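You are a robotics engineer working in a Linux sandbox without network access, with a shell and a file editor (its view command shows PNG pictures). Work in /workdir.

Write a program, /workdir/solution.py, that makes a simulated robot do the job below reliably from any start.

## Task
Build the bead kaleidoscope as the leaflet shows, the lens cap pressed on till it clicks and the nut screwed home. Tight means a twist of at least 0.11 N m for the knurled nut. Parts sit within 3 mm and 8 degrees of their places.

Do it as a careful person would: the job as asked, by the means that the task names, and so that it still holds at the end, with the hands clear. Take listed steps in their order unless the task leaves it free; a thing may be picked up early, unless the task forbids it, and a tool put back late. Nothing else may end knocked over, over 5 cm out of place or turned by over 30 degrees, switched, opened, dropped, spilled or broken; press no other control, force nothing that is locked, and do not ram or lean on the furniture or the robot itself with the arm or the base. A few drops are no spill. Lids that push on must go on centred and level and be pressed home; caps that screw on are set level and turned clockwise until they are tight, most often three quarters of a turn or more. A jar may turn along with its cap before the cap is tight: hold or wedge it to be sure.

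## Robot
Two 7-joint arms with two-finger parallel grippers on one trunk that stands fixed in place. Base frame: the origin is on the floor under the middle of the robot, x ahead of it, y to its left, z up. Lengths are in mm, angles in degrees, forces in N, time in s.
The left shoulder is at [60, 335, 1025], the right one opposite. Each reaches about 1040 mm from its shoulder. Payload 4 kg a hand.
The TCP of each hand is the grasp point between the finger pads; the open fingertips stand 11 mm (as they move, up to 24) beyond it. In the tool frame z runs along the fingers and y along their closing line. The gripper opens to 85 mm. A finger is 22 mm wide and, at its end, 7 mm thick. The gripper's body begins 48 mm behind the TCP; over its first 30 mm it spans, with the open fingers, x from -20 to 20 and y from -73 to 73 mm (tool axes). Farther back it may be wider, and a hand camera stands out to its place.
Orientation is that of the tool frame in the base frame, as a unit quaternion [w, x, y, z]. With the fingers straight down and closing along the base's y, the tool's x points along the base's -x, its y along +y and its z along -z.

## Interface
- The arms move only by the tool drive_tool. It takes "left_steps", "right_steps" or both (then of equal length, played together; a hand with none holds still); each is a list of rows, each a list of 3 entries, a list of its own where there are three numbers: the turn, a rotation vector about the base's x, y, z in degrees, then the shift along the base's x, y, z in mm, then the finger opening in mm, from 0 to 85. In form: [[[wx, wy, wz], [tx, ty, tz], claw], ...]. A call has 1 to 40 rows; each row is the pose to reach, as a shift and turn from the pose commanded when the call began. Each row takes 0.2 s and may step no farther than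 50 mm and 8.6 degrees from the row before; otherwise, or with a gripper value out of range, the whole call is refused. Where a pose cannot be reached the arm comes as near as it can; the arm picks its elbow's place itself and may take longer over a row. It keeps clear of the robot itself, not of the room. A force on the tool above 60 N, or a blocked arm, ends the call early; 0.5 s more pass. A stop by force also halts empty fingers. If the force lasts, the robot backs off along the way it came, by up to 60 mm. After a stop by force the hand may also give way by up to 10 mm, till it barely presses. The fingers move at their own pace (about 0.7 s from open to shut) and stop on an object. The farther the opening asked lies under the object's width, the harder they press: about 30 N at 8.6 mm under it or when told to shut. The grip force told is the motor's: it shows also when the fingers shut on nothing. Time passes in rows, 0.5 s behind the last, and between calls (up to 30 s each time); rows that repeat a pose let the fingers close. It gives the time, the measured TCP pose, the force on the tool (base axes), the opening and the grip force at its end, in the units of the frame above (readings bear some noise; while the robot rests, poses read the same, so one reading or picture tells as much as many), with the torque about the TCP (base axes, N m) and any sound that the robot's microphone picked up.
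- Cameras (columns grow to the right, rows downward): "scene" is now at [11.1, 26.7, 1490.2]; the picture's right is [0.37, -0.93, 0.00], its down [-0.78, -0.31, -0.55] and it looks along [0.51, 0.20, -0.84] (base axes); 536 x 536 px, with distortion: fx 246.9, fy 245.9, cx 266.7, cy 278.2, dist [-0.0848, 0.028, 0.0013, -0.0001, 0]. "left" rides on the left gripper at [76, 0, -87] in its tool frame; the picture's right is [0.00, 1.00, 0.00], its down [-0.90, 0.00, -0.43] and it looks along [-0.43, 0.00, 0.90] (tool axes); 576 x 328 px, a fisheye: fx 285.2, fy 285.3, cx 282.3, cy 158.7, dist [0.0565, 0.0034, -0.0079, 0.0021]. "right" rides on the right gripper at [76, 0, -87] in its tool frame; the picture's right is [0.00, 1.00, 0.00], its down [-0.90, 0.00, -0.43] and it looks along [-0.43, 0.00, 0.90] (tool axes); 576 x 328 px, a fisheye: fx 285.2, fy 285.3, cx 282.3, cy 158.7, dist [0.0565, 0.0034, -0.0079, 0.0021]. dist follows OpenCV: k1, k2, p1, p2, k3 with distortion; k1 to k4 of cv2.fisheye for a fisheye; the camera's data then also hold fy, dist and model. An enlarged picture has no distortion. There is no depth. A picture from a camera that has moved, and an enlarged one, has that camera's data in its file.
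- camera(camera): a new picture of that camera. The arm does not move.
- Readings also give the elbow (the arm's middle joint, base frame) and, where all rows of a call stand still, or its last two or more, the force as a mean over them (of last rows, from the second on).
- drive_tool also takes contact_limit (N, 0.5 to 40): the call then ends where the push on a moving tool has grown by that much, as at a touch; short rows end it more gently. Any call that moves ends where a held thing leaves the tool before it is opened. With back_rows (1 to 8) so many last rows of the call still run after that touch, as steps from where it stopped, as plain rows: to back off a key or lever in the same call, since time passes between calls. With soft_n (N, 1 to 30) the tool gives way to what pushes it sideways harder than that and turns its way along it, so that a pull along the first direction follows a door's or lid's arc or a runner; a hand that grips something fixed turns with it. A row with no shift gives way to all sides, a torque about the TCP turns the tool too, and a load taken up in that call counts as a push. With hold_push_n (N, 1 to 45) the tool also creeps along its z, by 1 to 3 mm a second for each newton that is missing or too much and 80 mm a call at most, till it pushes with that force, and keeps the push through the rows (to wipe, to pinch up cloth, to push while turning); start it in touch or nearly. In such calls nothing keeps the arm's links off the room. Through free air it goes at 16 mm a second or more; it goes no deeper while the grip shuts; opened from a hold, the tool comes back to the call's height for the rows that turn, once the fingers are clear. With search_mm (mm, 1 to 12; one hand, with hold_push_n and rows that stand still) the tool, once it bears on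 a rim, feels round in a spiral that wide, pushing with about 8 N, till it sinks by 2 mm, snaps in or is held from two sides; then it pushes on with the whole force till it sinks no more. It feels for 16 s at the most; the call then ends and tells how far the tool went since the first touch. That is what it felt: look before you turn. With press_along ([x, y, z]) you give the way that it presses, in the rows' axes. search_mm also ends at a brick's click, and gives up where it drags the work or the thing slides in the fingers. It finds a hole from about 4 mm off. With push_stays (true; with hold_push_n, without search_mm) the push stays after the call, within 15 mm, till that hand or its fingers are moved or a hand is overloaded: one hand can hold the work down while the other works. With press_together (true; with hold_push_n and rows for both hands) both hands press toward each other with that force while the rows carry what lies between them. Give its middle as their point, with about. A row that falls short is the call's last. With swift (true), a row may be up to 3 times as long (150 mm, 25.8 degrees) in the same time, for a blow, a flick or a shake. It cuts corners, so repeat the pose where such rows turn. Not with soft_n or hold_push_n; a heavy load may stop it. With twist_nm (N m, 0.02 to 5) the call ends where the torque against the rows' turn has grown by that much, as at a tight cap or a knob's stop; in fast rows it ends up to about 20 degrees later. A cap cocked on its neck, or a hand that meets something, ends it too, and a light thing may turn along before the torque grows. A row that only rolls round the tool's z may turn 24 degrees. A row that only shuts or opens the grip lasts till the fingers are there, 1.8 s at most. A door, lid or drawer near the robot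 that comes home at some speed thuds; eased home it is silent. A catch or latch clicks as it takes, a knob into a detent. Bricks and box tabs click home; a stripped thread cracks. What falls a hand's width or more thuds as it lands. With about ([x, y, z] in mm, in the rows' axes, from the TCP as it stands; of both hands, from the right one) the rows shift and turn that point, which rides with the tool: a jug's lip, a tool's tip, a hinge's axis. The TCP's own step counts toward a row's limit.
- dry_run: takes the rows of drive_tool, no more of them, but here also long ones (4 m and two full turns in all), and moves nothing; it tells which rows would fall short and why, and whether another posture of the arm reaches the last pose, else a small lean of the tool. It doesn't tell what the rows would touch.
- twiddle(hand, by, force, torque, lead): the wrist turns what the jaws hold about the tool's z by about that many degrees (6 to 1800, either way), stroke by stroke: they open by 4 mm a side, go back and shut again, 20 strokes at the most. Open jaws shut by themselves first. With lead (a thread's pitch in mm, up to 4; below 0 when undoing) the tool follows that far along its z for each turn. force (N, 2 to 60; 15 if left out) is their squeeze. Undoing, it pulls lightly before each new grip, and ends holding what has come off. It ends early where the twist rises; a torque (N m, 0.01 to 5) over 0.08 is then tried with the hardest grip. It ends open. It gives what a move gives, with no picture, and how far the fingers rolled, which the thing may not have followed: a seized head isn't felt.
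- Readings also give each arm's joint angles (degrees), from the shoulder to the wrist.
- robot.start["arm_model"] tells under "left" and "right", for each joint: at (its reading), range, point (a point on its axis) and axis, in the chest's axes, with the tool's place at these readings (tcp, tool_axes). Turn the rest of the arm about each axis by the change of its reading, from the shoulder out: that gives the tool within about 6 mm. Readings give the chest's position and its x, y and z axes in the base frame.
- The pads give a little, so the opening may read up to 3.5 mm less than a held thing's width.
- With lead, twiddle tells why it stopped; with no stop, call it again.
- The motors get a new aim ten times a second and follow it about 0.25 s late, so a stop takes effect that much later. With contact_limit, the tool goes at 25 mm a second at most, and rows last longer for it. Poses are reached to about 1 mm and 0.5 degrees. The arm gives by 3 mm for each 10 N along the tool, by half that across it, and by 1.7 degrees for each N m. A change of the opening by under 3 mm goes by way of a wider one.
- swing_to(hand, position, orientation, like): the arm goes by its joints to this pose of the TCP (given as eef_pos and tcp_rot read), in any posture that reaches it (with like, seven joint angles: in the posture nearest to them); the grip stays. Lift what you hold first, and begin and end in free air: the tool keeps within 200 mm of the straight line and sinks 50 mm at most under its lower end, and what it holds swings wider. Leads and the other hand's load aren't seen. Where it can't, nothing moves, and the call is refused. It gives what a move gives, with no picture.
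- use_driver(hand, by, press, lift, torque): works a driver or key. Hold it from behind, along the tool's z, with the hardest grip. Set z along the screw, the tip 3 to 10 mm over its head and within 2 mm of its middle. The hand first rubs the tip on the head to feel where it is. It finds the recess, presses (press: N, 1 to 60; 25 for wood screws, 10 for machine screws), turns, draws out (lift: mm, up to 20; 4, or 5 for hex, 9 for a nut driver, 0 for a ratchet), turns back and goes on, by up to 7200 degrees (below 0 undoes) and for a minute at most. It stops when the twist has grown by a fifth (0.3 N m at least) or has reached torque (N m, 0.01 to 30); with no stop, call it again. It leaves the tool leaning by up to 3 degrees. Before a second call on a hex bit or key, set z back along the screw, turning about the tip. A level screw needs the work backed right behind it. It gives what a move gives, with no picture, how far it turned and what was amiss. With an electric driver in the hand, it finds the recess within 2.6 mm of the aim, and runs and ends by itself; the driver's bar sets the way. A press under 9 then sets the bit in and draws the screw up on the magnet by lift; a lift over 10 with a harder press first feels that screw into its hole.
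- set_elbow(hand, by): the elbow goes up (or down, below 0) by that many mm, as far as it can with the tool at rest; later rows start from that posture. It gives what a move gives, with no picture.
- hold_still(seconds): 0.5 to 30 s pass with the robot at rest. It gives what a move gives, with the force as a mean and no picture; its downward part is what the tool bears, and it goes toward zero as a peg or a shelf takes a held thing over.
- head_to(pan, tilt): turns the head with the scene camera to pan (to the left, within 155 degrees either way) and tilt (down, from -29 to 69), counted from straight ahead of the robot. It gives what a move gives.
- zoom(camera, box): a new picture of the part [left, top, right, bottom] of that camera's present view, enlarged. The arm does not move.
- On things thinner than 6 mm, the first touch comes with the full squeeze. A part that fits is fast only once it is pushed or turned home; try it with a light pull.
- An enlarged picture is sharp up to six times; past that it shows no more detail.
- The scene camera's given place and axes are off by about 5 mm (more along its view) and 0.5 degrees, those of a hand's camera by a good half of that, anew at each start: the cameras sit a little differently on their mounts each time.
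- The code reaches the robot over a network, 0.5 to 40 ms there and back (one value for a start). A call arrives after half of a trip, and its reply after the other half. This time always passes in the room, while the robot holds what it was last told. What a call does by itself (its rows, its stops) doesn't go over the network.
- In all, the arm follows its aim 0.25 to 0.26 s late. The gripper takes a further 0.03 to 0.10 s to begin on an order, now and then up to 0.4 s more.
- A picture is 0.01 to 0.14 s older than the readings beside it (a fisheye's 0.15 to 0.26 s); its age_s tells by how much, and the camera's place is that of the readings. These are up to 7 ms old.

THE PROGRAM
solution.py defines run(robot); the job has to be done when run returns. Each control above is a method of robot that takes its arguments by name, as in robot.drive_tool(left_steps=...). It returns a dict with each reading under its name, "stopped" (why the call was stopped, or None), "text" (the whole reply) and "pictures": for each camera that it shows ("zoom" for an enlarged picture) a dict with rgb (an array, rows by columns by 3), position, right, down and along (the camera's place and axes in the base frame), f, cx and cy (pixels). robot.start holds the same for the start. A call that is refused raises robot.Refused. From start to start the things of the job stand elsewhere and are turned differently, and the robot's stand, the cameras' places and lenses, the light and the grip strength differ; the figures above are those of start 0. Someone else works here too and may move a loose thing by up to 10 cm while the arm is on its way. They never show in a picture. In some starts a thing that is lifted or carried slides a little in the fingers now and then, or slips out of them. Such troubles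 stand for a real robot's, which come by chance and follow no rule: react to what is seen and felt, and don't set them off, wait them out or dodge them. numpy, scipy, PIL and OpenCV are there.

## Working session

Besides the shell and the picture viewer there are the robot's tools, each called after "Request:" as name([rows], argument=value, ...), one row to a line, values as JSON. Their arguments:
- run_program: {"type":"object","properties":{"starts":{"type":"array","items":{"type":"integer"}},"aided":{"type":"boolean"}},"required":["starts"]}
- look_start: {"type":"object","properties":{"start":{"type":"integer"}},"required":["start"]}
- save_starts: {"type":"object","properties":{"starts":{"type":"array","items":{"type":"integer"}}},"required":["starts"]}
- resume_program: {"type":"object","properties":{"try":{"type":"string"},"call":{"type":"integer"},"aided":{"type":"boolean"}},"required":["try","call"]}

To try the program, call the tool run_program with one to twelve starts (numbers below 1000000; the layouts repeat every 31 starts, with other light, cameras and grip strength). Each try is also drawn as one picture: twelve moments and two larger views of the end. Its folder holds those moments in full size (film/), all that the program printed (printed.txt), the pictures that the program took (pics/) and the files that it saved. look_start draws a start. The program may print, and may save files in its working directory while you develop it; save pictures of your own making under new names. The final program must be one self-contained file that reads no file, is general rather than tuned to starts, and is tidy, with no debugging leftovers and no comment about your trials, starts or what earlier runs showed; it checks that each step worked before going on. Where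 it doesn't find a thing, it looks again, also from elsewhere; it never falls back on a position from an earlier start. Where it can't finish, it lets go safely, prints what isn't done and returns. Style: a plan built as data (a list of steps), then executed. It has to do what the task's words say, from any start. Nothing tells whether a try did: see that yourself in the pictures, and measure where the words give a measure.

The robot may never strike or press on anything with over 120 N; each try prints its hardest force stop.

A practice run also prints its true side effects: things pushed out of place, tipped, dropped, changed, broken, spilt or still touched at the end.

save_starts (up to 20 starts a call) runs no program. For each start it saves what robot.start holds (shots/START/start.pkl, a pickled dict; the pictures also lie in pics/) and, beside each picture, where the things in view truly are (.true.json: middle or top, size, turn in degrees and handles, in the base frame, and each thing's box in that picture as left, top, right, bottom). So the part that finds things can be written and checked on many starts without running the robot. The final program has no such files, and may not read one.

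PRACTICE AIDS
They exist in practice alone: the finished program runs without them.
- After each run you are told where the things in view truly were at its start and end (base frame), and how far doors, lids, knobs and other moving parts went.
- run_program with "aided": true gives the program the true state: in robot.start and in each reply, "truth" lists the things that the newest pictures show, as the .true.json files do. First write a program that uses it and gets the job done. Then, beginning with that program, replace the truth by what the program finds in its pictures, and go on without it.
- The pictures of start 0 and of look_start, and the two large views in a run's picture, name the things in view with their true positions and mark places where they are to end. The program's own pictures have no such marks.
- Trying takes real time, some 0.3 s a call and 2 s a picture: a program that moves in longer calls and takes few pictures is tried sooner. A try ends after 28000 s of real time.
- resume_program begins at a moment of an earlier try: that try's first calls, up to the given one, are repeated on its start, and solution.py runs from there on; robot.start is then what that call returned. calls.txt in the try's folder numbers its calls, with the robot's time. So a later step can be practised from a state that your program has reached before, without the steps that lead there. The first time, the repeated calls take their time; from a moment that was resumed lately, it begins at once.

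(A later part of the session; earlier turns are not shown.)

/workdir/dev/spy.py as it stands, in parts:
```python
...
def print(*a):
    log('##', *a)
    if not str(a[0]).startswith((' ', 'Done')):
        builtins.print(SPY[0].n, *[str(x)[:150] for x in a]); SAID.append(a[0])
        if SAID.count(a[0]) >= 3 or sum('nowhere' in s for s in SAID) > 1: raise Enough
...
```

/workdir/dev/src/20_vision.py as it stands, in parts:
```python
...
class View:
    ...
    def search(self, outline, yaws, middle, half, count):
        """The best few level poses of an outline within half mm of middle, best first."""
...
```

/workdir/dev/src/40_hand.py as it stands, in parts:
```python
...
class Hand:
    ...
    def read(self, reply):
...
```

```bash
cd /workdir/dev; cat src/20_vision.py src/30_board.py src/50_grasps.py
```

```text
# ---------------------------------------------------------------- pictures

FAINT_EDGE = 3.0


class Outline:
    """Points along a thing's visible edges, with each edge's direction."""

    def __init__(self, points, along):
        self.points, self.along = np.asarray(points, float), np.asarray(along, float)

    def __add__(self, other):
        return Outline(np.vstack([self.points, other.points]), np.vstack([self.along, other.along]))

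    def placed(self, pose):
        return Outline(pose(self.points), self.along @ pose.axes.T)

    def where(self, keep):
        return Outline(self.points[keep], self.along[keep])


def rings(*circles, x=0.0, count=72):
    """Level circles, each given as (radius, height), round an upright axis."""
    angle = np.linspace(0, 2 * np.pi, count, endpoint=False)
    out = np.stack([np.cos(angle), np.sin(angle), 0 * angle], axis=1)
    return Outline(np.vstack([r * out + [x, 0, z] for r, z in circles]),
                   np.vstack([np.cross(UP, out)] * len(circles)))


def lines(*segments, count=16):
    share = np.linspace(0.06, 0.94, count)[:, None]
    ends = np.array(segments, float)
    return Outline(np.vstack([a + share * (b - a) for a, b in ends]),
                   np.repeat(unit(ends[:, 1] - ends[:, 0]), count, axis=0))


def polygon(corners, count=16):
    return lines(*zip(corners, np.roll(corners, 1, axis=0)), count=count)


def flanks(camera, x, radius, bottom, top):
    """The two lines that bound an upright cylinder as seen from camera."""
    aside = radius * heading(bearing(camera - [x, 0, 0]) + 90)
    return lines(*(([x, 0, bottom] + side * aside, [x, 0, top] + side * aside) for side in (1, -1)), count=30)


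def lying_cylinder(radius, height, sides, ends):
    """What shows from above of a cylinder that lies along x: its sides from one x to another, and its ends."""
    angle = np.linspace(0.25, np.pi - 0.25, int(2.5 * radius))
    out = np.stack([0 * angle, np.cos(angle), np.sin(angle)], axis=1)
    straight = lines(*([[x, y, height] for x in sides] for y in (radius, -radius)), count=int(2 * np.ptp(sides)))
    return sum((Outline([x, 0, height] + 0.96 * radius * out, np.cross([1, 0, 0], out)) for x in ends), straight)


def edge_tensor(image, blur):
    """Per pixel: the colour gradient as a vector of doubled angle, and its squared size."""
    smooth = cv2.GaussianBlur(image, (0, 0), blur)
    gx = cv2.Sobel(smooth, cv2.CV_32F, 1, 0, scale=blur / 8)
    gy = cv2.Sobel(smooth, cv2.CV_32F, 0, 1, scale=blur / 8)
    over_colours = np.ones((1, 3), np.float32)
    return np.dstack([cv2.transform(term, over_colours)
                      for term in (gx * gx - gy * gy, 2 * gx * gy, gx * gx + gy * gy)])


def pick_pixels(image, pixels):
    """Interpolated values at (column, row) places; zero outside the picture."""
    pixels = np.asarray(pixels, np.float32)
    grid = pixels if pixels.ndim == 3 else pixels[None]
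    values = cv2.remap(image, grid, None, cv2.INTER_LINEAR, borderMode=cv2.BORDER_CONSTANT)
    return values if pixels.ndim == 3 else values[0]


def level_grid(pose, half, step):
    """Points of a level rectangle about a pose; rows run along its y, columns along its x."""
    xs, ys = (np.arange(-h, h + step / 2, step) for h in np.broadcast_to(half, 2))
    x, y = np.meshgrid(xs, ys)
    return pose(np.dstack([x, y, 0 * x]))


def given_pose(picture):
    axes = np.stack([picture["right"], picture["down"], picture["along"]], axis=1)
    return Pose(np.array(picture["position"], float), Rotation.from_matrix(axes).as_matrix())


class View:
    """A picture with the pose of the camera that took it."""

    def __init__(self, picture, pose=None):
        self.lens = picture
        self.rgb = picture["rgb"].astype(np.float32)
        self.pose = pose or given_pose(picture)
        self.tensors = {}
        self.clear = cv2.erode(np.ones(self.rgb.shape[:2], np.float32), np.ones((9, 9)), borderValue=0)

    def project(self, points):
        local = (np.asarray(points, float) - self.pose.at) @ self.pose.axes
        depth = np.maximum(local[..., 2], 1e-3)
        x, y = local[..., 0] / depth, local[..., 1] / depth
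        lens, k = self.lens, self.lens.get("dist")
        if lens.get("model") == "fisheye":
            radius = np.hypot(x, y) + 1e-12
            angle = np.arctan(radius)
            scale = angle * np.polyval([k[3], k[2], k[1], k[0], 1], angle ** 2) / radius
            x, y = x * scale, y * scale
        elif k is not None:
            r2 = x * x + y * y
            scale = np.polyval([k[4], k[1], k[0], 1], r2)
            x, y = (x * scale + 2 * k[2] * x * y + k[3] * (r2 + 2 * x * x),
                    y * scale + k[2] * (r2 + 2 * y * y) + 2 * k[3] * x * y)
        return np.stack([lens["cx"] + lens["f"] * x, lens["cy"] + lens.get("fy", lens["f"]) * y], axis=-1) - 0.5

    def onto_level(self, points, height):
        """Where the lines of sight through these points cross a height."""
        rays = points - self.pose.at
        return self.pose.at + rays * (height - self.pose.at[2]) / rays[..., 2:]

    def pixel_size(self, point):
        return float((point - self.pose.at) @ self.pose.axes[:, 2]) / self.lens["f"]

    def colours(self, points):
        return pick_pixels(self.rgb, self.project(points))

    def hide(self, corners):
        """From now on, disregard what lies behind this convex body."""
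        cv2.fillConvexPoly(self.clear, cv2.convexHull(self.project(corners).astype(np.int32)), 0)

    def without(self, corners):
        other = copy(self)
        other.clear = self.clear.copy()
        other.hide(corners)
        return other

    def shows(self, points):
        return pick_pixels(self.clear, self.project(points))

    def edges_on(self, outline, blur):
        """For each outline point: squared gradient across the outline, and in all. blur is in mm."""
        blur = max(0.8, round(2.5 * blur / self.pixel_size(outline.points.mean(axis=0))) / 2.5)
        if blur not in self.tensors:
            self.tensors[blur] = edge_tensor(self.rgb, blur)
        pixels = self.project(outline.points)
        dx, dy = unit(self.project(outline.points + 0.1 * outline.along) - pixels).T
        c, s, size = pick_pixels(self.tensors[blur], pixels).T
        return np.maximum(size - c * (dx * dx - dy * dy) - s * 2 * dx * dy, 0) / 2, size

    def evidence(self, outline, blur):
        """Each point of the outline that lies on an edge counts up to 1; clutter cancels out."""
        across, size = self.edges_on(outline, blur)
        return float(self.shows(outline.points) @ ((2 * across - size) / (size + FAINT_EDGE ** 2)))

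    def match(self, outline, blur=0.3):
        """The share of the outline, as far as it shows, that the picture bears out."""
        return self.evidence(outline, blur) / max(self.shows(outline.points).sum(), len(outline.points) / 2)

    def search(self, outline, yaws, middle, half, count):
        """The best few level poses of an outline within half mm of middle, best first."""
        if half > 50 and np.ptp(outline.points[:, 2]) > 3:      # its look changes across the picture
            tiles = level_grid(standing(middle), 40 * (half // 40), 80).reshape(-1, 3)
            return [pose for tile in tiles for pose in self.search(outline, yaws, tile, 42, 2)]
        level = outline.points[:, 2].mean() * UP
        step = max(0.45, self.pixel_size(middle + level))
        edge = int(flat(outline.points).max() * 1.15 / step) + 2
        grid = level_grid(standing(middle + level), step * (int(half / step) + edge), step)
        c, s, size = cv2.split(edge_tensor(self.colours(grid), 1.2))
        weight = self.shows(grid) / (size + FAINT_EDGE ** 2)
        fields, scores = (c * weight, s * weight), []
        for yaw in yaws:
            placed = outline.placed(standing(middle, yaw))
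            spots, onward = (self.onto_level(placed.points + t * placed.along, grid[0, 0, 2]) for t in (0, 0.1))
            columns, rows = np.clip(np.round((spots - middle)[:, :2] / step).astype(int) + edge, 0, 2 * edge).T
            dx, dy = unit(onward - spots)[:, :2].T
            kernels = np.zeros((2, 2 * edge + 1, 2 * edge + 1), np.float32)
            np.add.at(kernels, (0, rows, columns), dy * dy - dx * dx)
            np.add.at(kernels, (1, rows, columns), -2 * dx * dy)
            scores.append(sum(cv2.matchTemplate(*pair, cv2.TM_CCORR) for pair in zip(fields, kernels)))
        score, which = np.max(scores, axis=0) / len(outline.points), np.argmax(scores, axis=0)
        found = []
        while len(found) < count and score.max() > 0.25:
            row, column = np.unravel_index(score.argmax(), score.shape)
            found.append(standing(grid[row + edge, column + edge] - level, yaws[which[row, column]]))
            cv2.circle(score, (int(column), int(row)), int(8 / step), -1, -1)
        return found


def fit(views, outline, pose, free="xy", blurs=(0.6, 0.3, 0.15)):
    """The pose at which the outline lies best on the edges in these views. free names shifts
    (x, y, z) and turns (a, b about x, y; c about z); blurs are in mm, from coarse to fine."""
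    index = ["xyzabc".index(name) for name in free]
    pivot = outline.points.mean(axis=0)
    degrees = np.degrees(1 / np.linalg.norm(outline.points - pivot, axis=1).mean())
    for blur in blurs:
        start, middle = pose, pose(pivot)
        shown = [view.shows(pose(outline.points)) for view in views]
        sight = unit(middle - np.mean([view.pose.at for view in views], axis=0))
        ways = np.stack([[1, 0, 0], [0, 1, 0], 4 * sight], axis=1)

        def posed(values):
            change = np.zeros(6)
            change[index] = values
            axes = turn(degrees * change[3:]) @ start.axes
            return Pose(middle + ways @ change[:3] - axes @ pivot, axes)

        def misfit(values):
            placed = outline.placed(posed(values))
            return -sum(np.mean(part * view.edges_on(placed, blur)[0] ** 0.25) for view, part in zip(views, shown))

        step = max(blur, views[0].pixel_size(middle))
        pose = posed(minimize(misfit, np.zeros(len(index)), method="Nelder-Mead",
                              options={"initial_simplex": step * np.eye(len(index) + 1, len(index), -1),
                                       "xatol": step / 15, "fatol": 2e-3}).x)
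    return pose


def nudge(view, outline, pose, span):
    """The pose shifted level, by up to span mm, to where the outline matches best."""
    shifts = level_grid(standing([0, 0, 0]), span, 0.8).reshape(-1, 3)
    return max((pose.shifted(by) for by in shifts), key=lambda there: view.match(outline.placed(there), 0.5))


# The hand camera as it is built, and the edges of the open finger pads, in the tool frame.
MOUNT = Pose(np.array([76.3, 0.0, -86.4]), turn([0, 0, 90]) @ turn([-25.5, 0, 0]))
PAD_EDGES = [((11, 49.55, -26), (11, 49.55, 7)), ((11, 44.35, -26), (11, 44.35, 7)),
             ((10.5, 44.5, 8.5), (10.5, 49.5, 8.5)), ((11, 44.5, -26.5), (11, 49.5, -26.5)),
             ((-7, 42.75, 11), (7, 42.75, 11)), ((-11, 42.8, -22), (-11, 42.8, 6))]
PADS = lines(*PAD_EDGES, *(np.array(PAD_EDGES) * [1, -1, 1]))


def measure_mount(picture):
    """Where the camera really sits on the hand, from how it sees the open fingers."""
    view = View(picture, MOUNT)
    steps = np.arange(-6, 6.1, 0.75)
    guesses = [standing(MOUNT.axes @ [x, y, z]) for x in steps for y in steps for z in (-4, 0, 4)]
    pads = max(guesses, key=lambda pose: view.match(PADS.placed(pose), 0.55))
    return fit([view], PADS, pads, "xyz", (0.6, 0.3)).inverse() * MOUNT


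# ---------------------------------------------------------------- the bead board

DESK_HEIGHT = 740.0                  # of any desk, roughly; the views of the board then tell it exactly
FELT_HALF = np.array([243.0, 123.0])
RIM_WIDTH, RIM_HEIGHT = 7.0, 3.5
FELT_OVER_DESK = 9.0
FELT_EDGE = polygon([[*(FELT_HALF * sign), 3] for sign in ((1, 1), (-1, 1), (-1, -1), (1, -1))], count=80)


def blueness(rgb):
    return (rgb[..., 2] - rgb[..., 0]) / (rgb.sum(axis=-1) + 30.0)


def find_board(view):
    """The board's pose (x along it, y away from the robot): the rectangle of its size
    that is most blue against its surround. None if there is no such thing in view."""
    step = 5.0
    grid = level_grid(standing([650, 100, DESK_HEIGHT]), (600, 900), step)
    blue = blueness(view.colours(grid))
    patch = level_grid(standing([0, 0, 0]), 320, step)
    best, board = 0.09, None
    for yaw in np.arange(0, 180, 2.0):
        beyond = (np.abs(patch @ turn([0, 0, yaw]))[..., :2] - FELT_HALF).max(axis=2)
        inside, around = (beyond < 0) & (beyond > -40), (beyond >= 0) & (beyond < 30)
        contrast = cv2.filter2D(blue, -1, inside / inside.sum() - around / around.sum())
        if contrast.max() > best:
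            at = grid.reshape(-1, 3)[contrast.argmax()]
            best, board = contrast.max(), standing(at, yaw if heading(yaw + 90) @ at > 0 else yaw - 180)
    return board


# ---------------------------------------------------------------- choosing grasps and places

CLEAR_HEIGHT = AXLE_HEIGHT + 22      # over the felt: whatever travels keeps above this
EASY_REACH = 555.0                   # from the shoulder, level
YAW_PLAY = 125.0                     # how far the wrist is turned from straight ahead, at most


@dataclass
class Grasp:
    grip: Grip
    yaw: float
    opening: float

    def tool(self, part, pose):
        """The tool's pose for this grasp on a part standing at pose."""
        yaw, middle = self.yaw, pose.at
        if part is PRISM:            # one finger on a face, the other on the edge opposite
            yaw += wrap(pose.yaw + 90 - yaw, 60)
            middle = middle + 3.3 * heading(max((pose.yaw + corner for corner in (0, 120, 240)),
                                                key=lambda edge: abs(heading(edge) @ heading(yaw + 90))))
        elif part.period:            # across a part that lies on its side
            yaw += wrap(pose.yaw - yaw, 180)
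            middle = pose([self.grip.along, 0, 0])
        axes, side = tool_frame(yaw, self.grip.pitch), np.copysign(1, self.grip.pitch)
        lowest_corner = middle + self.grip.low * UP - side * max(2, 11 - abs(self.grip.pitch) / 4) * heading(yaw)
        return Pose(lowest_corner - axes @ [-11 * side, 0, fingertip(part.width)], axes)


def serves_the_work(part, grip):
    """Parts go on upright, and the nut is turned by a hand that points straight down."""
    return part not in FALLEN_PARTS and not (part is NUT and grip.pitch)


def crowding(gaps):
    """The cost of passing so close to things; infinite if too close."""
    return np.inf if gaps.min() < 1 else 0.25 * np.sum(np.maximum(7 - gaps, 0) ** 2)


def grasp_yaws(part, pose, grip):
    if part is PRISM:
        return pose.yaw + np.arange(30, 360, 60)
    return pose.yaw + np.arange(0, 360, (part.period if grip.turn else min(part.period, 180)) or 10)


def choose_grasp(bench, hand, part):
    """The grasp that keeps best clear of everything and that the arm reaches with ease, or None."""
    pose = bench.places[part]
    ahead, options = hand.azimuth(pose.at), []
    askew = part in FALLEN_PARTS and bench.touches_rim(part, pose)
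    for grip, play in product(part.grips, (16, 8)):
        for yaw in grasp_yaws(part, pose, grip):
            twist = abs(wrap(yaw - ahead))
            cost = grip.cost + twist / 40 + (play < 16) + (part is TUBE) * abs(wrap(yaw - pose.yaw)) / 30
            if twist <= YAW_PLAY - abs(grip.pitch) and not (askew and grip.turn):
                options.append((cost, Grasp(grip, yaw, min(part.width + play, 85))))
    best, choice = np.inf, None
    for cost, grasp in sorted(options, key=lambda option: option[0]):
        tool = grasp.tool(part, pose)
        lift = CLEAR_HEIGHT * UP * (part is not TUBE)
        if cost < best and hand.reaches(tool, tool.shifted(lift / 3)):
            cost += crowding(bench.gaps(tool(hand_bulk(grasp.opening)))) + 25 * (not hand.reaches(tool.shifted(lift)))
            if cost < best:
                best, choice = cost, grasp
    return choice


def spot_cost(bench, hand, part, at, distance=EASY_REACH):
    """How badly a place suits a part: it should be at easy reach and leave room round the others."""
    cost = (max(abs(flat(at - hand.shoulder) - distance) - 25, 0) / 30) ** 2
    cost += max(bench.board.inverse()(at)[1] - 30, 0) / 20
    if part is TUBE:
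        cost += (max(flat(at - hand.shoulder * [1, -1, 1]) - 900, 0) / 20) ** 2      # for the other arm
    for other, pose in bench.places.items():
        if other is not part:
            room = flat(at - pose.at) - part.radius - other.radius
            wanted = 15 if other is RING else 75 if TUBE in (part, other) else 35
            cost += np.inf if room < 6 else (max(wanted - room, 0) / 18) ** 2
    return cost if bench.beyond_felt(at) < -part.radius - 6 else np.inf


def free_spots(bench, hand, part, start, distance=EASY_REACH):
    """Places on the felt for a part that comes from start, best first."""
    spots = level_grid(bench.board, FELT_HALF, 12).reshape(-1, 3)
    costs = np.array([spot_cost(bench, hand, part, at, distance) + flat(at - start) / 150 for at in spots])
    return [spots[index] for index in np.argsort(costs) if np.isfinite(costs[index])]
```

```bash
cd /workdir/dev; cat tr.sh; ls ../runs | tail -14; grep -n "lens cap\|lowered\|SEATED" ../runs/022_start63/trace.txt | cut -c1-200 | head -30
```

```text
#!/bin/bash
# tr.sh RUN_startS [from] [to] [all]
f=/workdir/runs/$1/trace.txt
if [ -n "$4" ]; then awk -v a=${2:-0} -v b=${3:-9999} '$1>=a && $1<=b' $f | cut -c1-190; else grep -v "  \. [lr] \| view \|noted\|Done" $f | awk -v a=${2:-0} -v b=${3:-9999} '$1>=a && $1<=b' | cut -c1-150; fi
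021_start47
021_start49
022_start34
022_start38
022_start40
022_start41
022_start42
022_start44
022_start45
022_start48
022_start50
022_start62
022_start63
022_start64
13: 12   22  186 noted (tube, ([730, 288, 739])) (blue wheel, ([659, 219, 739])) (red wheel, ([767, 124, 739])) (lens cap, ([728, 398, 739])) (knurled nut, ([678, 462, 739])) (mirror prism, ([568, 422
60: 45   95  464 lowered True height 39.1 (([567.7, 311.3, 779. ]), -5.0, 0) (([567.3, 310.2, 739. ]), 25.0, 0)
65: 49   99  497 SEATED mirror prism True [567.2 310.1 739.3] 25 (err, ([-0.1, -0.1,  0.3]), 0, tilt, 0) (([567.7, 309.3, 759. ]), -5.0, 0)
69: 51  102  530 noted (lens cap, ([727, 399, 739])) (knurled nut, ([677, 463, 739])) (spacer collar, ([774, 339, 739]))
70: 51  102  530 found lens cap [727.  398.8 739.3] 0 (err, ([1. , 0.8, 0.3]), , tilt, 0)
74: 54  111  574 close True lens cap [726.3 398.4 739.3] 0 (err, ([0.3, 0.4, 0.3]), , tilt, 0)
79: 58  117  581 TOOK lens cap p36 l2 t0 y50 [-10.9   0.   24.8] w 41.6
91: 67  133  639 lowered True height 95.3 (([569., 311., 828.]), -95.0, 13) (([567.3, 310.2, 739. ]), 25.0, 0)
98: 73  139  696 SEATED lens cap False [567.9 311.1 739.3] 25 (err, ([0.6, 0.9, 0.3]), 0, tilt, 0) (([569., 311., 829.]), -95.0, 12)
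141:101  201 1197 ## set the lens cap on the tube: the lens cap is nowhere to be seen
147:106  210 1263 SEATED lens cap False [567.9 311.1 739.3] 25 (err, ([0.6, 0.9, 0.3]), 0, tilt, 0) (([569., 311., 829.]), -95.0, 12)
218:154  288 1913 ## set the lens cap on the tube: the tube is nowhere to be seen
```

```bash
cd /workdir/dev; grep -h "lowered" ../runs/02[12]_start*/trace.txt ../runs/017_start*/trace.txt | awk '{print $5,$7}' | sort -k2 -n | awk '{printf "%s:%s ", substr($1,1,1),$2}' | fold -w 200
```

```text
T:36.2 T:37.0 T:37.6 T:37.8 T:37.9 T:38.2 T:38.4 T:38.5 T:38.5 T:38.7 T:38.8 T:38.9 T:38.9 T:39.0 T:39.1 T:39.1 T:39.2 T:39.3 T:39.4 T:39.5 T:39.7 T:39.9 T:39.9 T:39.9 T:40.1 T:40.4 T:40.5 T:40.7 T:41
.4 T:41.7 T:41.9 T:90.5 T:90.6 T:90.8 T:90.8 T:91.1 T:91.1 T:91.9 T:92.0 T:92.0 T:92.2 T:92.2 T:92.3 T:92.3 T:92.3 T:92.3 T:92.3 T:92.3 T:92.4 T:92.4 T:92.4 T:92.5 T:92.5 T:92.5 T:92.5 T:92.5 T:92.6 T
:93.4 T:93.4 T:93.4 T:93.6 T:95.3 T:96.9 T:97.3 F:97.6 T:97.7 T:97.7 T:97.7 T:97.8 T:97.8 T:97.8 T:97.9 T:97.9 T:97.9 T:97.9 T:97.9 T:97.9 T:97.9 F:98.0 T:98.0 T:98.0 T:98.0 T:98.0 T:98.1 T:98.1 T:98.
1 T:98.1 T:98.1 T:98.1 T:98.1 T:98.1 T:98.2 F:98.3 T:98.3 F:98.6 F:99.8 F:100.1 F:100.1 T:100.1 F:100.3 T:108.4 T:110.4 T:110.5 T:111.6 T:111.6 T:111.6 T:111.7 T:111.7 T:111.7 T:111.8 T:111.8 T:111.8 
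T:111.9 T:111.9 T:111.9 T:111.9 T:111.9 T:111.9 T:111.9 T:111.9 T:112.0 T:112.0 T:112.0 T:112.0 T:112.1 T:112.1 T:112.2 T:112.2 T:112.3 T:118.9 T:127.0 T:127.2 T:127.3 T:127.3 T:127.4 T:127.4 T:127.4 
T:127.5 T:127.5 T:127.6 T:127.6 T:127.7 T:128.3 T:128.7 T:128.7 T:128.7 T:128.8 T:128.8 T:128.9 T:128.9 T:128.9 T:129.0 T:129.0 T:129.0 T:129.0 T:129.0 T:129.1 T:129.1 T:129.3 T:129.4 T:152.2 T:152.3 
T:152.4 T:152.5 T:152.5 T:152.5 T:152.6 T:152.6 T:152.7 T:152.7 T:152.7 T:152.8 T:152.8 T:152.8 T:152.8 T:152.9 T:152.9 T:152.9 T:152.9 T:152.9 T:152.9 T:152.9 T:153.0 T:153.1 T:153.1 T:153.5 T:154.1 
F:154.5 T:154.8 T:154.9 T:155.0 T:155.0 
```

```bash
cd /workdir/dev; grep "lowered False" ../runs/02[12]_start*/trace.txt ../runs/017_start*/trace.txt | cut -c1-190; ./tr.sh 022_start63 58 70 all
```

```text
../runs/021_start33/trace.txt: 77  147  574 lowered False height 100.1 (([506., 479., 839.]), 57.0, 1) (([505.6, 480.8, 739. ]), 40.0, 0)
../runs/021_start39/trace.txt: 65  129  500 lowered False height 98.6 (([582., 276., 838.]), 136.0, 1) (([582.2, 276. , 739. ]), -1.0, 0)
../runs/022_start34/trace.txt:121  260 1179 lowered False height 100.1 (([585., 264., 839.]), 132.0, 0) (([584.3, 265.4, 739. ]), 19.0, 0)
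../runs/022_start40/trace.txt:246  472 2072 lowered False height 154.5 (([622., 353., 892.]), 103.0, 0) (([597.4, 340.1, 739. ]), 30.0, 0)
../runs/022_start44/trace.txt: 78  149  652 lowered False height 97.6 (([505., 463., 838.]), 141.0, 0) (([504.6, 463.8, 739. ]), 40.0, 0)
../runs/022_start44/trace.txt: 97  175  740 lowered False height 98.0 (([504., 464., 839.]), 141.0, 0) (([504.6, 463.8, 739. ]), 40.0, 0)
../runs/022_start48/trace.txt: 88  165  769 lowered False height 100.3 (([590., 388., 839.]), -109.0, 1) (([589.4, 389. , 739. ]), 31.0, 0)
../runs/017_start7/trace.txt: 77  148  408 lowered False height 98.3 (([697., 352., 839.]), -17.0, 0) (([696.3, 354.2, 739. ]), 26.0, 0)
../runs/017_start9/trace.txt: 77  148  400 lowered False height 99.8 (([580., 406., 839.]), -18.0, 0) (([580.4, 406.1, 739. ]), 28.0, 0)
 58  117  581  . l 4 [722.7, 393.9, 775.5] F [0.3, 0.4, -0.2] Tz 0.0 w 41.6 20.1 j [ 16  56  14  84  43  28 -96]  
 58  117  581 TOOK lens cap p36 l2 t0 y50 [-10.9   0.   24.8] w 41.6
 59  119  589  . l 7 [720.3, 391.0, 944.6] F [0.9, -0.1, 0.1] Tz -0.04 w 41.6 20.8 j [ 11  40   6  78  37  47 -80]  
 60  121  592  . l 9 [527.2, 291.4, 940.7] F [-0.6, -0.3, 0.2] Tz -0.01 w 41.6 21.0 j [ 28  16   9 123  60  26 -97]  
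 61  121  614 view 13 line_up
 61  121  614 load [-10.4  -0.3  25.2] moved [ 0.4 -0.3  0.3] [532.9 294.4 914.2] -25 (err, ([-0.1,  0.4,  0.2]), , tilt, 0)
 61  121  614 seat [567.9 311.1 739.3] match 0.88 [567.9 311.1 739.3] 25 (err, ([0.6, 0.9, 0.3]), 0, tilt, 0)
 62  123  616  . l 5 [562.0, 307.6, 938.4] F [-0.4, 0.3, -0.3] Tz -0.01 w 41.6 20.5 j [ 23  19   8 118  57  24 -90]  
 63  127  623  . l 4 (conta, 3) [561.6, 308.3, 873.5] F [-0.1, -0.4, 0.3] Tz -0.03 w 41.6 20.2 j [  36   29   26  123   80   10 -118]  
 64  128  624  . l 2 [563.4, 307.8, 876.4] F [-0.6, -0.4, -0.5] Tz 0.01 w 41.6 20.4 j [  35   29   25  123   78   11 -116]  
 65  130  628  . l 18 (conta, 3) [563.1, 307.2, 865.5] F [-0.8, -0.7, -0.6] Tz 0.0 w 41.6 20.5 j [  38   31   29  124   86    8 -125] in row 10 (left hand): the force on the tool changed 
 66  131  635  . l 2 [563.0, 308.3, 869.2] F [0.6, -0.9, -0.1] Tz -0.02 w 41.6 20.4 j [  37   30   28  123   83    9 -122]  
 67  133  639  . l 13 (conta, 3) [563.0, 308.6, 861.1] F [-0.6, -0.2, -0.3] Tz 0.0 w 41.6 20.7 j [  38   32   30  124   93    8 -132] in row 7 (left hand): the force on the tool changed  
 67  133  639 lowered True height 95.3 (([569., 311., 828.]), -95.0, 13) (([567.3, 310.2, 739. ]), 25.0, 0)
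 68  134  642  . l 2 [562.9, 308.1, 861.0] F [-0.5, 1.3, 0.5] Tz -0.01 w 53.6 0.0 j [  39   32   30  124   92    8 -131]  
 69  136  643  . l 4 [562.9, 309.1, 941.8] F [0.6, 0.0, -0.1] Tz 0.04 w 53.6 0.1 j [ 20  19   4 118  58  26 -91]  
 70  137  645  . l 4 [498.6, 275.6, 948.8] F [0.0, 0.0, -0.4] Tz 0.04 w 85.2 0.1 j [ 14  15  -8 116  37  39 -78]  
```

```bash
cd /workdir/dev; cat > capstat.py <<'EOF'
import glob,re,sys,numpy as np
for f in sorted(sum([glob.glob('/workdir/runs/%s_start*/trace.txt'%r) for r in sys.argv[1:]],[])):
    L=open(f).read().split('\n'); part=None; out=[]
    for i,l in enumerate(L):
        m=re.search(r'TOOK (.*?) p(-?\d+) l',l)
        if m: part=m.group(1); pitch=m.group(2); gf=re.search(r'w [\d.]+ ([\d.]+)',L[i-1]).group(1)
        if part!='lens cap': continue
        if ' load [' in l:
            m=re.search(r'err, \(\[(.*?)\]',l); le=np.array(eval(m.group(1))) if m else None; n=0; lt=re.search(r'tilt, (\d+)',l).group(1) if m else '?'
        if ' seat [' in l:
            m=re.search(r'err, \(\[(.*?)\]',l); se=np.array(eval(m.group(1))) if m else None
        if 'conta' in l and 'load' not in l: n=n+1 if 'n' in dir() else 0
        if 'lowered' in l and le is not None:
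            print(f.split('/')[3], 'p',pitch,'F',gf,'rel',(se-le).round(1),'tilt',lt,'probes',n-1,l.split('lowered')[1][:18])
EOF
python3 capstat.py 017 021 022
```

```text
017_start10 p 36 F 20.3 rel [ 0.2  0.9 -1. ] tilt 1 probes 3  True height 93.6 
017_start11 p 36 F 20.0 rel [-0.1  0.5 -0.1] tilt 1 probes 1  True height 92.3 
017_start13 p 36 F 28.9 rel [ 0.4 -0.1  0.6] tilt 0 probes 3  True height 92.3 
017_start14 p 36 F 21.4 rel [0.8 0.6 0.4] tilt 0 probes 1  True height 91.9 
017_start17 p 36 F 21.0 rel [-1.1 -1.1  1.3] tilt 0 probes 4  True height 93.4 
017_start19 p 36 F 31.0 rel [1.1 0.1 0.4] tilt 0 probes 3  True height 92.5 
017_start7 p 36 F 35.7 rel [ 1.  -0.2  1.9] tilt 0 probes 7  False height 98.3
017_start7 p 36 F 35.7 rel [0.7 0.2 1.7] tilt 0 probes 1  True height 90.8 
017_start9 p 36 F 35.8 rel [-0.7  0.3 -0.1] tilt 0 probes 7  False height 99.8
017_start9 p 36 F 35.8 rel [1.  0.6 0. ] tilt 0 probes 3  True height 92.6 
021_start31 p 36 F 23.0 rel [ 0.1 -0.6 -0.4] tilt 0 probes 2  True height 92.3 
021_start32 p 36 F 30.9 rel [-1.2 -0.6  0.2] tilt 0 probes 1  True height 92.0 
021_start33 p 36 F 24.6 rel [-0.4  0.1  0.3] tilt 0 probes 7  False height 100.
021_start33 p 36 F 24.6 rel [ 0.2  0.1 -0.3] tilt 1 probes 3  True height 92.5 
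021_start35 p 36 F 17.3 rel [ 0.8  0.2 -0.4] tilt 0 probes 5  True height 92.4 
021_start36 p 36 F 37.7 rel [ 0.9  0.2 -0.2] tilt 0 probes 3  True height 92.4 
021_start37 p 36 F 21.5 rel [ 0.  -0.3 -0.1] tilt 0 probes 6  True height 92.5 
021_start39 p 36 F 23.6 rel [0.5 0.  0.2] tilt 0 probes 7  False height 98.6
021_start39 p 36 F 23.6 rel [-0.1  0.  -0.6] tilt 1 probes 2  True height 92.2 
021_start43 p 36 F 40.6 rel [ 1.7 -0.4 -0.5] tilt 0 probes 3  True height 92.3 
021_start46 p 36 F 35.7 rel [ 0.5 -0.3  0.9] tilt 1 probes 3  True height 91.1 
021_start47 p 36 F 34.5 rel [-0.2 -0.7  0.7] tilt 0 probes 1  True height 92.0 
021_start49 p 36 F 38.1 rel [0.1 0.7 1.5] tilt 0 probes 7  True height 90.8 
022_start34 p 36 F 33.8 rel [1.1 0.  0. ] tilt 0 probes 7  False height 100.
022_start34 p 36 F 33.8 rel [ 0.6 -0.1 -0.4] tilt 0 probes 3  True height 92.3 
022_start38 p 36 F 33.6 rel [ 1.8  0.1 -0.5] tilt 0 probes 3  True height 92.4 
022_start40 p 36 F 31.4 rel [-0.3  1.2  0.5] tilt 2 probes 1  True height 91.1 
022_start41 p 36 F 37.0 rel [-0.3  0.7  0. ] tilt 0 probes 1  True height 92.5 
022_start42 p 36 F 34.9 rel [ 0.  -0.6  1.2] tilt 0 probes 1  True height 90.6 
022_start44 p 36 F 29.3 rel [-0.2 -1.   1. ] tilt 0 probes 7  False height 97.6
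022_start44 p 36 F 29.3 rel [ 0.1 -0.2  1.7] tilt 0 probes 7  False height 98.0
022_start44 p 36 F 29.3 rel [-0.2  0.6  1.8] tilt 0 probes 2  True height 90.5 
022_start45 p 36 F 35.0 rel [ 0.3 -0.3 -0.4] tilt 4 probes 1  True height 93.4 
022_start48 p 36 F 27.4 rel [ 0.4  0.8 -0. ] tilt 1 probes 7  False height 100.
022_start48 p 36 F 27.4 rel [ 0.3  0.8 -0.8] tilt 1 probes 7  True height 92.3 
022_start50 p 36 F 25.0 rel [ 0.1  0.2 -0.4] tilt 0 probes 3  True height 92.5 
022_start62 p 36 F 23.4 rel [ 1.   0.1 -0.2] tilt 0 probes 1  True height 93.4 
022_start63 p 36 F 20.1 rel [0.7 0.5 0.1] tilt 0 probes 2  True height 95.3 
022_start64 p 36 F 33.5 rel [0.2 1.5 0.1] tilt 0 probes 7  True height 92.2 
```

```bash
cd /workdir/dev; for r in 022_start34 022_start50 022_start41; do n=$(grep "lowered True height 15" ../runs/$r/trace.txt | head -1 | awk '{print $1}'); echo == $r; ./tr.sh $r $((n-2)) $((n+4)) all | cut -c1-175; done
```

```text
== 022_start34
223  448 1918  . l 2 (conta, 3) [610.8, 275.2, 933.0] F [1.0, -0.3, 0.2] Tz -0.02 w 26.3 33.5 j [ -18   47  -48   72 -147  -76  129]  
224  449 1920  . l 2 [612.9, 274.5, 935.0] F [0.7, 0.3, -0.4] Tz 0.05 w 26.3 33.8 j [ -18   47  -48   71 -147  -76  129]  
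225  452 1928  . l 20 (conta, 3) [613.2, 274.7, 917.8] F [-0.6, 0.1, -3.3] Tz 0.03 w 26.3 32.9 j [ -18   48  -48   72 -146  -74  128] in row 12 (left hand): the force on the t
225  452 1928 lowered True height 152.6 (([613., 274., 892.]), 64.0, 0) (([586.3, 264.4, 739. ]), 20.0, 0)
226  455 1938  . l 14 [614.2, 274.2, 920.3] F [0.3, 0.7, 0.3] Tz -0.01 w 26.3 33.4 j [  -9   42  -29   73 -159  -69   26]  
227  461 1962  . l 36 (twist, 0.08) [614.0, 275.6, 920.3] F [-0.1, -0.7, 1.7] Tz 0.03 w 26.3 33.5 j [ -21   83 -116   71  -89 -118  176]  
228  464 1969  . l 11 (conta, 3.0) [613.4, 275.8, 925.6] F [-0.5, -0.5, -0.2] Tz 0.0 w 26.3 33.4 j [ -21   82 -116   71  -89 -118  176]  
228  464 1969 ## start the knurled nut on its thread: the nut has not caught its thread
229  465 1971  . r 2 [581.9, 258.7, 790.3] F [-0.2, 0.0, -0.7] Tz 0.03 w 61.5 0.1 j [ 36  68 -19  92  -3 -47  20]  
== 022_start50
167  319 1540  . l 2 (conta, 3) [579.0, 488.6, 932.3] F [-1.3, -0.1, -0.8] Tz -0.02 w 25.5 23.3 j [ -8  37  16  76 -10  68 -14]  
168  320 1542  . l 2 [580.7, 489.1, 934.2] F [0.2, -0.4, -0.2] Tz 0.01 w 25.5 22.9 j [ -8  37  16  75 -10  69 -14]  
169  323 1552  . l 20 (conta, 3) [581.1, 488.9, 919.0] F [-1.2, -0.4, -1.0] Tz -0.02 w 25.5 22.9 j [ -8  38  16  77 -10  67 -14] in row 12 (left hand): the force on the tool c
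169  323 1552 lowered True height 153.5 (([581., 489., 892.]), 113.0, 0) (([557.5, 471.9, 739. ]), 37.0, 0)
170  326 1569  . l 15 [583.5, 490.2, 921.7] F [-1.8, -0.7, 0.9] Tz -0.02 w 25.5 23.0 j [   6   43   44   76  -30   73 -117]  
171  334 1602  . l 36 (twist, 0.08) [583.2, 492.1, 921.4] F [-1.5, -3.1, 1.7] Tz -0.03 w 25.5 22.5 j [-31  41 -25  75  17  68 129]  
172  337 1610  . l 11 (conta, 3.0) [582.5, 492.3, 925.4] F [0.2, 0.4, -0.6] Tz -0.01 w 25.5 23.1 j [-31  40 -25  75  17  68 128]  
172  337 1610 ## start the knurled nut on its thread: the nut has not caught its thread
173  338 1613  . r 2 [553.8, 465.0, 792.5] F [0.2, -0.2, -0.4] Tz -0.01 w 62.1 0.1 j [ 52  79 -17  53  -9 -20  24]  
== 022_start41
192  390 1698  . l 2 (conta, 3) [631.3, 303.9, 933.5] F [0.1, -0.1, -0.3] Tz 0.02 w 26.4 42.2 j [  2  41  -1  68   1  71 -26]  
193  391 1700  . l 2 [631.2, 304.7, 935.7] F [-0.2, -0.6, -0.4] Tz -0.01 w 26.4 42.3 j [  2  40  -1  68   1  72 -26]  
194  394 1708  . l 21 (conta, 3) [631.4, 304.4, 918.0] F [1.2, -0.5, -0.4] Tz 0.0 w 26.4 42.2 j [  2  42  -1  69   1  69 -26] in row 12 (left hand): the force on the tool chan
194  394 1708 lowered True height 152.6 (([631., 304., 892.]), 42.0, 0) (([605.3, 293.3, 739. ]), 23.0, 0)
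195  398 1723  . l 15 [631.3, 303.8, 917.9] F [1.5, -0.1, 1.4] Tz 0.01 w 26.1 39.6 j [  16   43   27   71  -19   70 -126]  
196  406 1760  . l 36 (twist, 0.08) [632.1, 308.1, 917.4] F [1.3, 2.9, -0.7] Tz 0.02 w 25.4 38.1 j [-16  48 -40  68  30  74 121]  
197  409 1771  . l 11 (conta, 3.0) [631.2, 308.5, 917.4] F [0.1, -0.1, -0.6] Tz 0.0 w 25.4 37.5 j [-17  48 -40  69  30  74 121] in row 8 (left hand): the force on the tool cha
198  410 1776  . l 2 [631.2, 307.9, 918.7] F [0.8, -0.2, 0.4] Tz 0.01 w 37.3 0.0 j [-16  47 -40  68  30  74 121]  
198  410 1776 ## Done: start the knurled nut on its thread
```

```bash
cd /workdir/dev; ./tr.sh 022_start40 215 256 all | cut -c1-165
```

```text
215  425 1893  . l 6 [601.5, 342.6, 942.0] F [-0.6, -0.4, 0.1] Tz 0.01 w 25.9 33.4 j [ 14  38  29  76 -18  71 -16]  
216  425 1917 view 44 line_up
216  425 1918 load [-0.2  0.1 32. ] moved [0.7 0.1 6. ] [601.3 342.5 910. ] -10 (err, ([1.3, 0.5, 3. ]), , tilt, 1)
216  425 1918 seat [621.8 353.4 740.1] match 0.79 [597.1 339.  740.1] 30 (err, ([ 0.7, -0.1,  1.1]), 0, tilt, 0)
217  429 1922  . r 13 [505.6, 224.1, 907.7] F [-0.5, -1.5, 0.4] Tz -0.02 w 62.5 0.0 j [ 32  51 -28 110 -10 -47  27]  
218  430 1924  . r 6 [552.0, 283.6, 817.7] F [0.3, 0.3, 0.2] Tz 0.02 w 62.5 0.1 j [ 35  66 -26  93  -6 -45  28]  
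219  434 1931  . r 4 (conta, 5) [591.8, 333.1, 792.5] F [1.0, 0.8, -0.6] Tz -0.02 w 62.5 0.0 j [ 38  73 -24  77  -6 -36  29]  
220  435 1934  . r 2 [591.5, 333.1, 792.5] F [-0.3, 0.3, 0.2] Tz 0.04 w 34.2 37.7 j [ 38  73 -24  77  -6 -36  29]  
221  436 1937  . l 2 [602.5, 342.7, 951.9] F [0.2, -0.2, -0.4] Tz 0.0 w 25.9 33.0 j [ 14  37  29  74 -18  73 -16]  
222  437 1940  . l 2 [603.0, 341.8, 947.1] F [-0.4, -0.1, -0.1] Tz -0.01 w 25.9 33.4 j [ 14  38  29  75 -18  72 -16]  
223  437 1964 view 45 line_up
223  437 1965 load [-0.1  0.2 32. ] moved [ 0.1  0.1 -0. ] [603.  341.6 915.1] -10 (err, ([1. , 0.6, 2.1]), , tilt, 1)
223  437 1965 seat [621.9 354.  740.1] match 0.80 [597.2 339.6 740.1] 30 (err, ([0.8, 0.5, 1.1]), 0, tilt, 0)
224  439 1969  . l 3 [622.2, 354.2, 944.9] F [-0.5, -0.3, -1.3] Tz 0.02 w 25.9 33.5 j [ 13  41  30  70 -19  74 -15]  
225  440 1972  . l 2 (conta, 3) [622.4, 353.9, 939.5] F [-0.6, -0.2, -0.8] Tz 0.02 w 25.9 33.2 j [ 13  41  30  70 -19  74 -15]  
226  441 1974  . l 2 [622.0, 354.2, 942.1] F [-0.3, 0.2, -0.2] Tz -0.04 w 25.9 33.5 j [ 13  41  30  70 -19  74 -15]  
227  444 1983  . l 20 (conta, 3) [622.6, 354.0, 926.2] F [0.4, 0.1, 0.5] Tz 0.01 w 25.3 32.9 j [ 13  42  29  72 -20  72 -14] in row 13 (left hand): the force on the 
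228  446 1988  . l 11 (conta, 7) [622.4, 354.0, 926.2] F [0.3, -0.4, 0.1] Tz 0.01 w 25.3 32.3 j [ 13  42  29  72 -20  71 -14] in row 5 (left hand): the force on the 
229  446 1991  . l 2 [622.3, 354.2, 931.3] F [0.1, 0.3, -0.5] Tz 0.0 w 25.3 33.1 j [ 13  42  29  71 -20  73 -14]  
230  448 1998  . l 14 (conta, 3) [622.6, 354.2, 926.2] F [-0.3, 0.0, 1.3] Tz 0.03 w 25.3 32.6 j [ 12  42  29  71 -20  72 -14] in row 7 (left hand): the force on the 
231  450 2003  . l 11 (conta, 7) [622.8, 354.2, 926.2] F [-0.7, 0.8, 0.2] Tz 0.02 w 25.3 32.5 j [ 12  42  29  71 -20  72 -14] in row 5 (left hand): the force on the 
232  451 2006  . l 2 [620.2, 354.7, 927.9] F [2.2, 0.3, -8.4] Tz 0.02 w 25.3 32.1 j [ 12  41  29  72 -20  72 -14]  
233  453 2011  . l 12 (conta, 3) [621.8, 354.4, 926.6] F [2.3, -0.3, -1.3] Tz 0.02 w 25.3 32.8 j [ 12  41  29  72 -20  71 -14] in row 7 (left hand): the force on the
234  454 2016  . l 11 (conta, 7) [621.8, 354.6, 926.5] F [2.8, 0.4, 0.7] Tz 0.04 w 25.3 32.5 j [ 12  41  29  73 -20  70 -14] in row 5 (left hand): the force on the t
235  455 2020  . l 2 [621.0, 354.5, 928.3] F [1.8, 1.5, -7.7] Tz 0.01 w 25.3 32.5 j [ 12  42  29  72 -20  72 -14]  
236  457 2026  . l 12 (conta, 3) [622.0, 354.9, 926.5] F [1.8, -0.1, -0.9] Tz -0.02 w 25.3 31.9 j [ 12  42  29  72 -20  72 -14] in row 7 (left hand): the force on th
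237  459 2032  . l 11 (conta, 7) [622.2, 354.5, 926.4] F [1.0, 0.5, 0.1] Tz -0.02 w 25.3 32.3 j [ 12  42  28  72 -20  72 -14] in row 6 (left hand): the force on the 
238  460 2035  . l 2 [620.3, 353.5, 927.6] F [2.6, 0.8, -6.9] Tz 0.03 w 25.3 32.7 j [ 12  41  29  72 -19  72 -14]  
239  461 2040  . l 11 (conta, 3) [621.4, 353.7, 926.8] F [1.9, 0.5, -1.2] Tz -0.02 w 25.3 32.5 j [ 12  41  28  72 -19  72 -14] in row 6 (left hand): the force on the
240  463 2045  . l 11 (conta, 7) [621.8, 353.8, 926.7] F [1.0, -0.3, 1.0] Tz -0.02 w 25.3 32.6 j [ 12  42  28  72 -19  72 -14] in row 5 (left hand): the force on the
241  464 2048  . l 2 [619.7, 354.4, 928.1] F [1.5, 0.4, -7.9] Tz -0.03 w 25.3 32.0 j [ 12  41  28  72 -19  72 -15]  
242  466 2054  . l 12 (conta, 3) [620.6, 354.7, 927.1] F [1.4, 0.3, -0.8] Tz 0.0 w 25.3 32.3 j [ 12  41  28  72 -19  71 -14] in row 6 (left hand): the force on the t
243  467 2059  . l 11 (conta, 7) [620.9, 354.5, 927.0] F [1.1, 0.8, -1.1] Tz 0.02 w 25.3 32.2 j [ 12  41  28  72 -19  71 -15] in row 5 (left hand): the force on the 
244  468 2062  . l 2 [621.2, 353.6, 928.2] F [1.2, 0.5, -7.2] Tz 0.0 w 25.3 31.9 j [ 12  41  28  72 -19  72 -15]  
245  470 2067  . l 12 (conta, 3) [622.3, 354.1, 926.7] F [0.7, 1.9, -0.5] Tz 0.02 w 25.1 32.2 j [ 12  41  28  72 -19  72 -15] in row 7 (left hand): the force on the 
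246  472 2072  . l 11 (conta, 7) [622.6, 354.1, 926.6] F [3.1, 0.1, -0.2] Tz 0.01 w 25.1 32.6 j [ 12  41  28  72 -19  71 -15] in row 6 (left hand): the force on the 
246  472 2072 lowered False height 154.5 (([622., 353., 892.]), 103.0, 0) (([597.4, 340.1, 739. ]), 30.0, 0)
247  473 2075  . l 2 [621.0, 352.1, 943.5] F [-1.2, -2.2, -18.0] Tz 0.03 w 25.1 32.3 j [ 12  41  28  70 -18  75 -15]  
248  474 2079  . l 2 [602.9, 342.4, 941.3] F [4.3, -1.0, -13.4] Tz 0.05 w 25.1 31.4 j [ 14  38  28  75 -18  71 -16]  
249  474 2092 view 46 line_up
249  474 2092 load [ 0.4  0.2 32. ] moved [0.4 0.  0. ] [603.3 342.6 909.3] -10 (err, ([ 0.3, -0.4,  7.3]), , tilt, 12)
249  474 2092 seat [626.8 350.5 740.1] match 0.43 [602.1 336.1 740.1] 30 (err, ([10.6, -2.9, -2.9]), -3, tilt, 12)
250  476 2099  . l 4 [624.8, 350.7, 951.4] F [0.0, -0.7, -0.7] Tz -0.03 w 13.8 0.0 j [ 12  40  28  69 -18  75 -16] in row 4 (left hand): the held thing left the tool
250  476 2099 ## start the knurled nut on its thread: the left hand did not get through (stopped in row 4 (left hand): the held thing left the tool; the commanded po
251  477 2103  . r 2 [594.3, 333.5, 793.5] F [0.1, -0.1, 0.1] Tz 0.02 w 62.1 0.0 j [ 38  72 -24  77  -6 -35  29]  
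252  479 2104  . r 7 [554.8, 282.7, 821.3] F [0.0, 0.7, 0.1] Tz -0.01 w 62.1 0.0 j [ 35  66 -25  93  -6 -44  28]  
253  480 2108  . r 6 [508.1, 223.7, 910.9] F [-0.8, 0.8, 0.0] Tz 0.0 w 62.1 0.0 j [ 32  50 -27 110  -9 -46  26]  
254  484 2111  . r 13 [625.3, -71.5, 1023.3] F [-0.5, -0.3, 0.1] Tz -0.01 w 62.1 0.1 j [  5  27 -24 124 -10 -38  17]  
255  485 2112  . l 2 [623.9, 350.3, 950.6] F [0.1, -0.3, -0.1] Tz 0.04 w 25.6 0.0 j [ 12  40  28  69 -18  74 -16]  
256  487 2114  . l 6 [535.0, 296.4, 948.0] F [-0.1, 0.1, -0.5] Tz 0.01 w 84.7 0.1 j [ 51  22  46 112   2  33 -43]  
```

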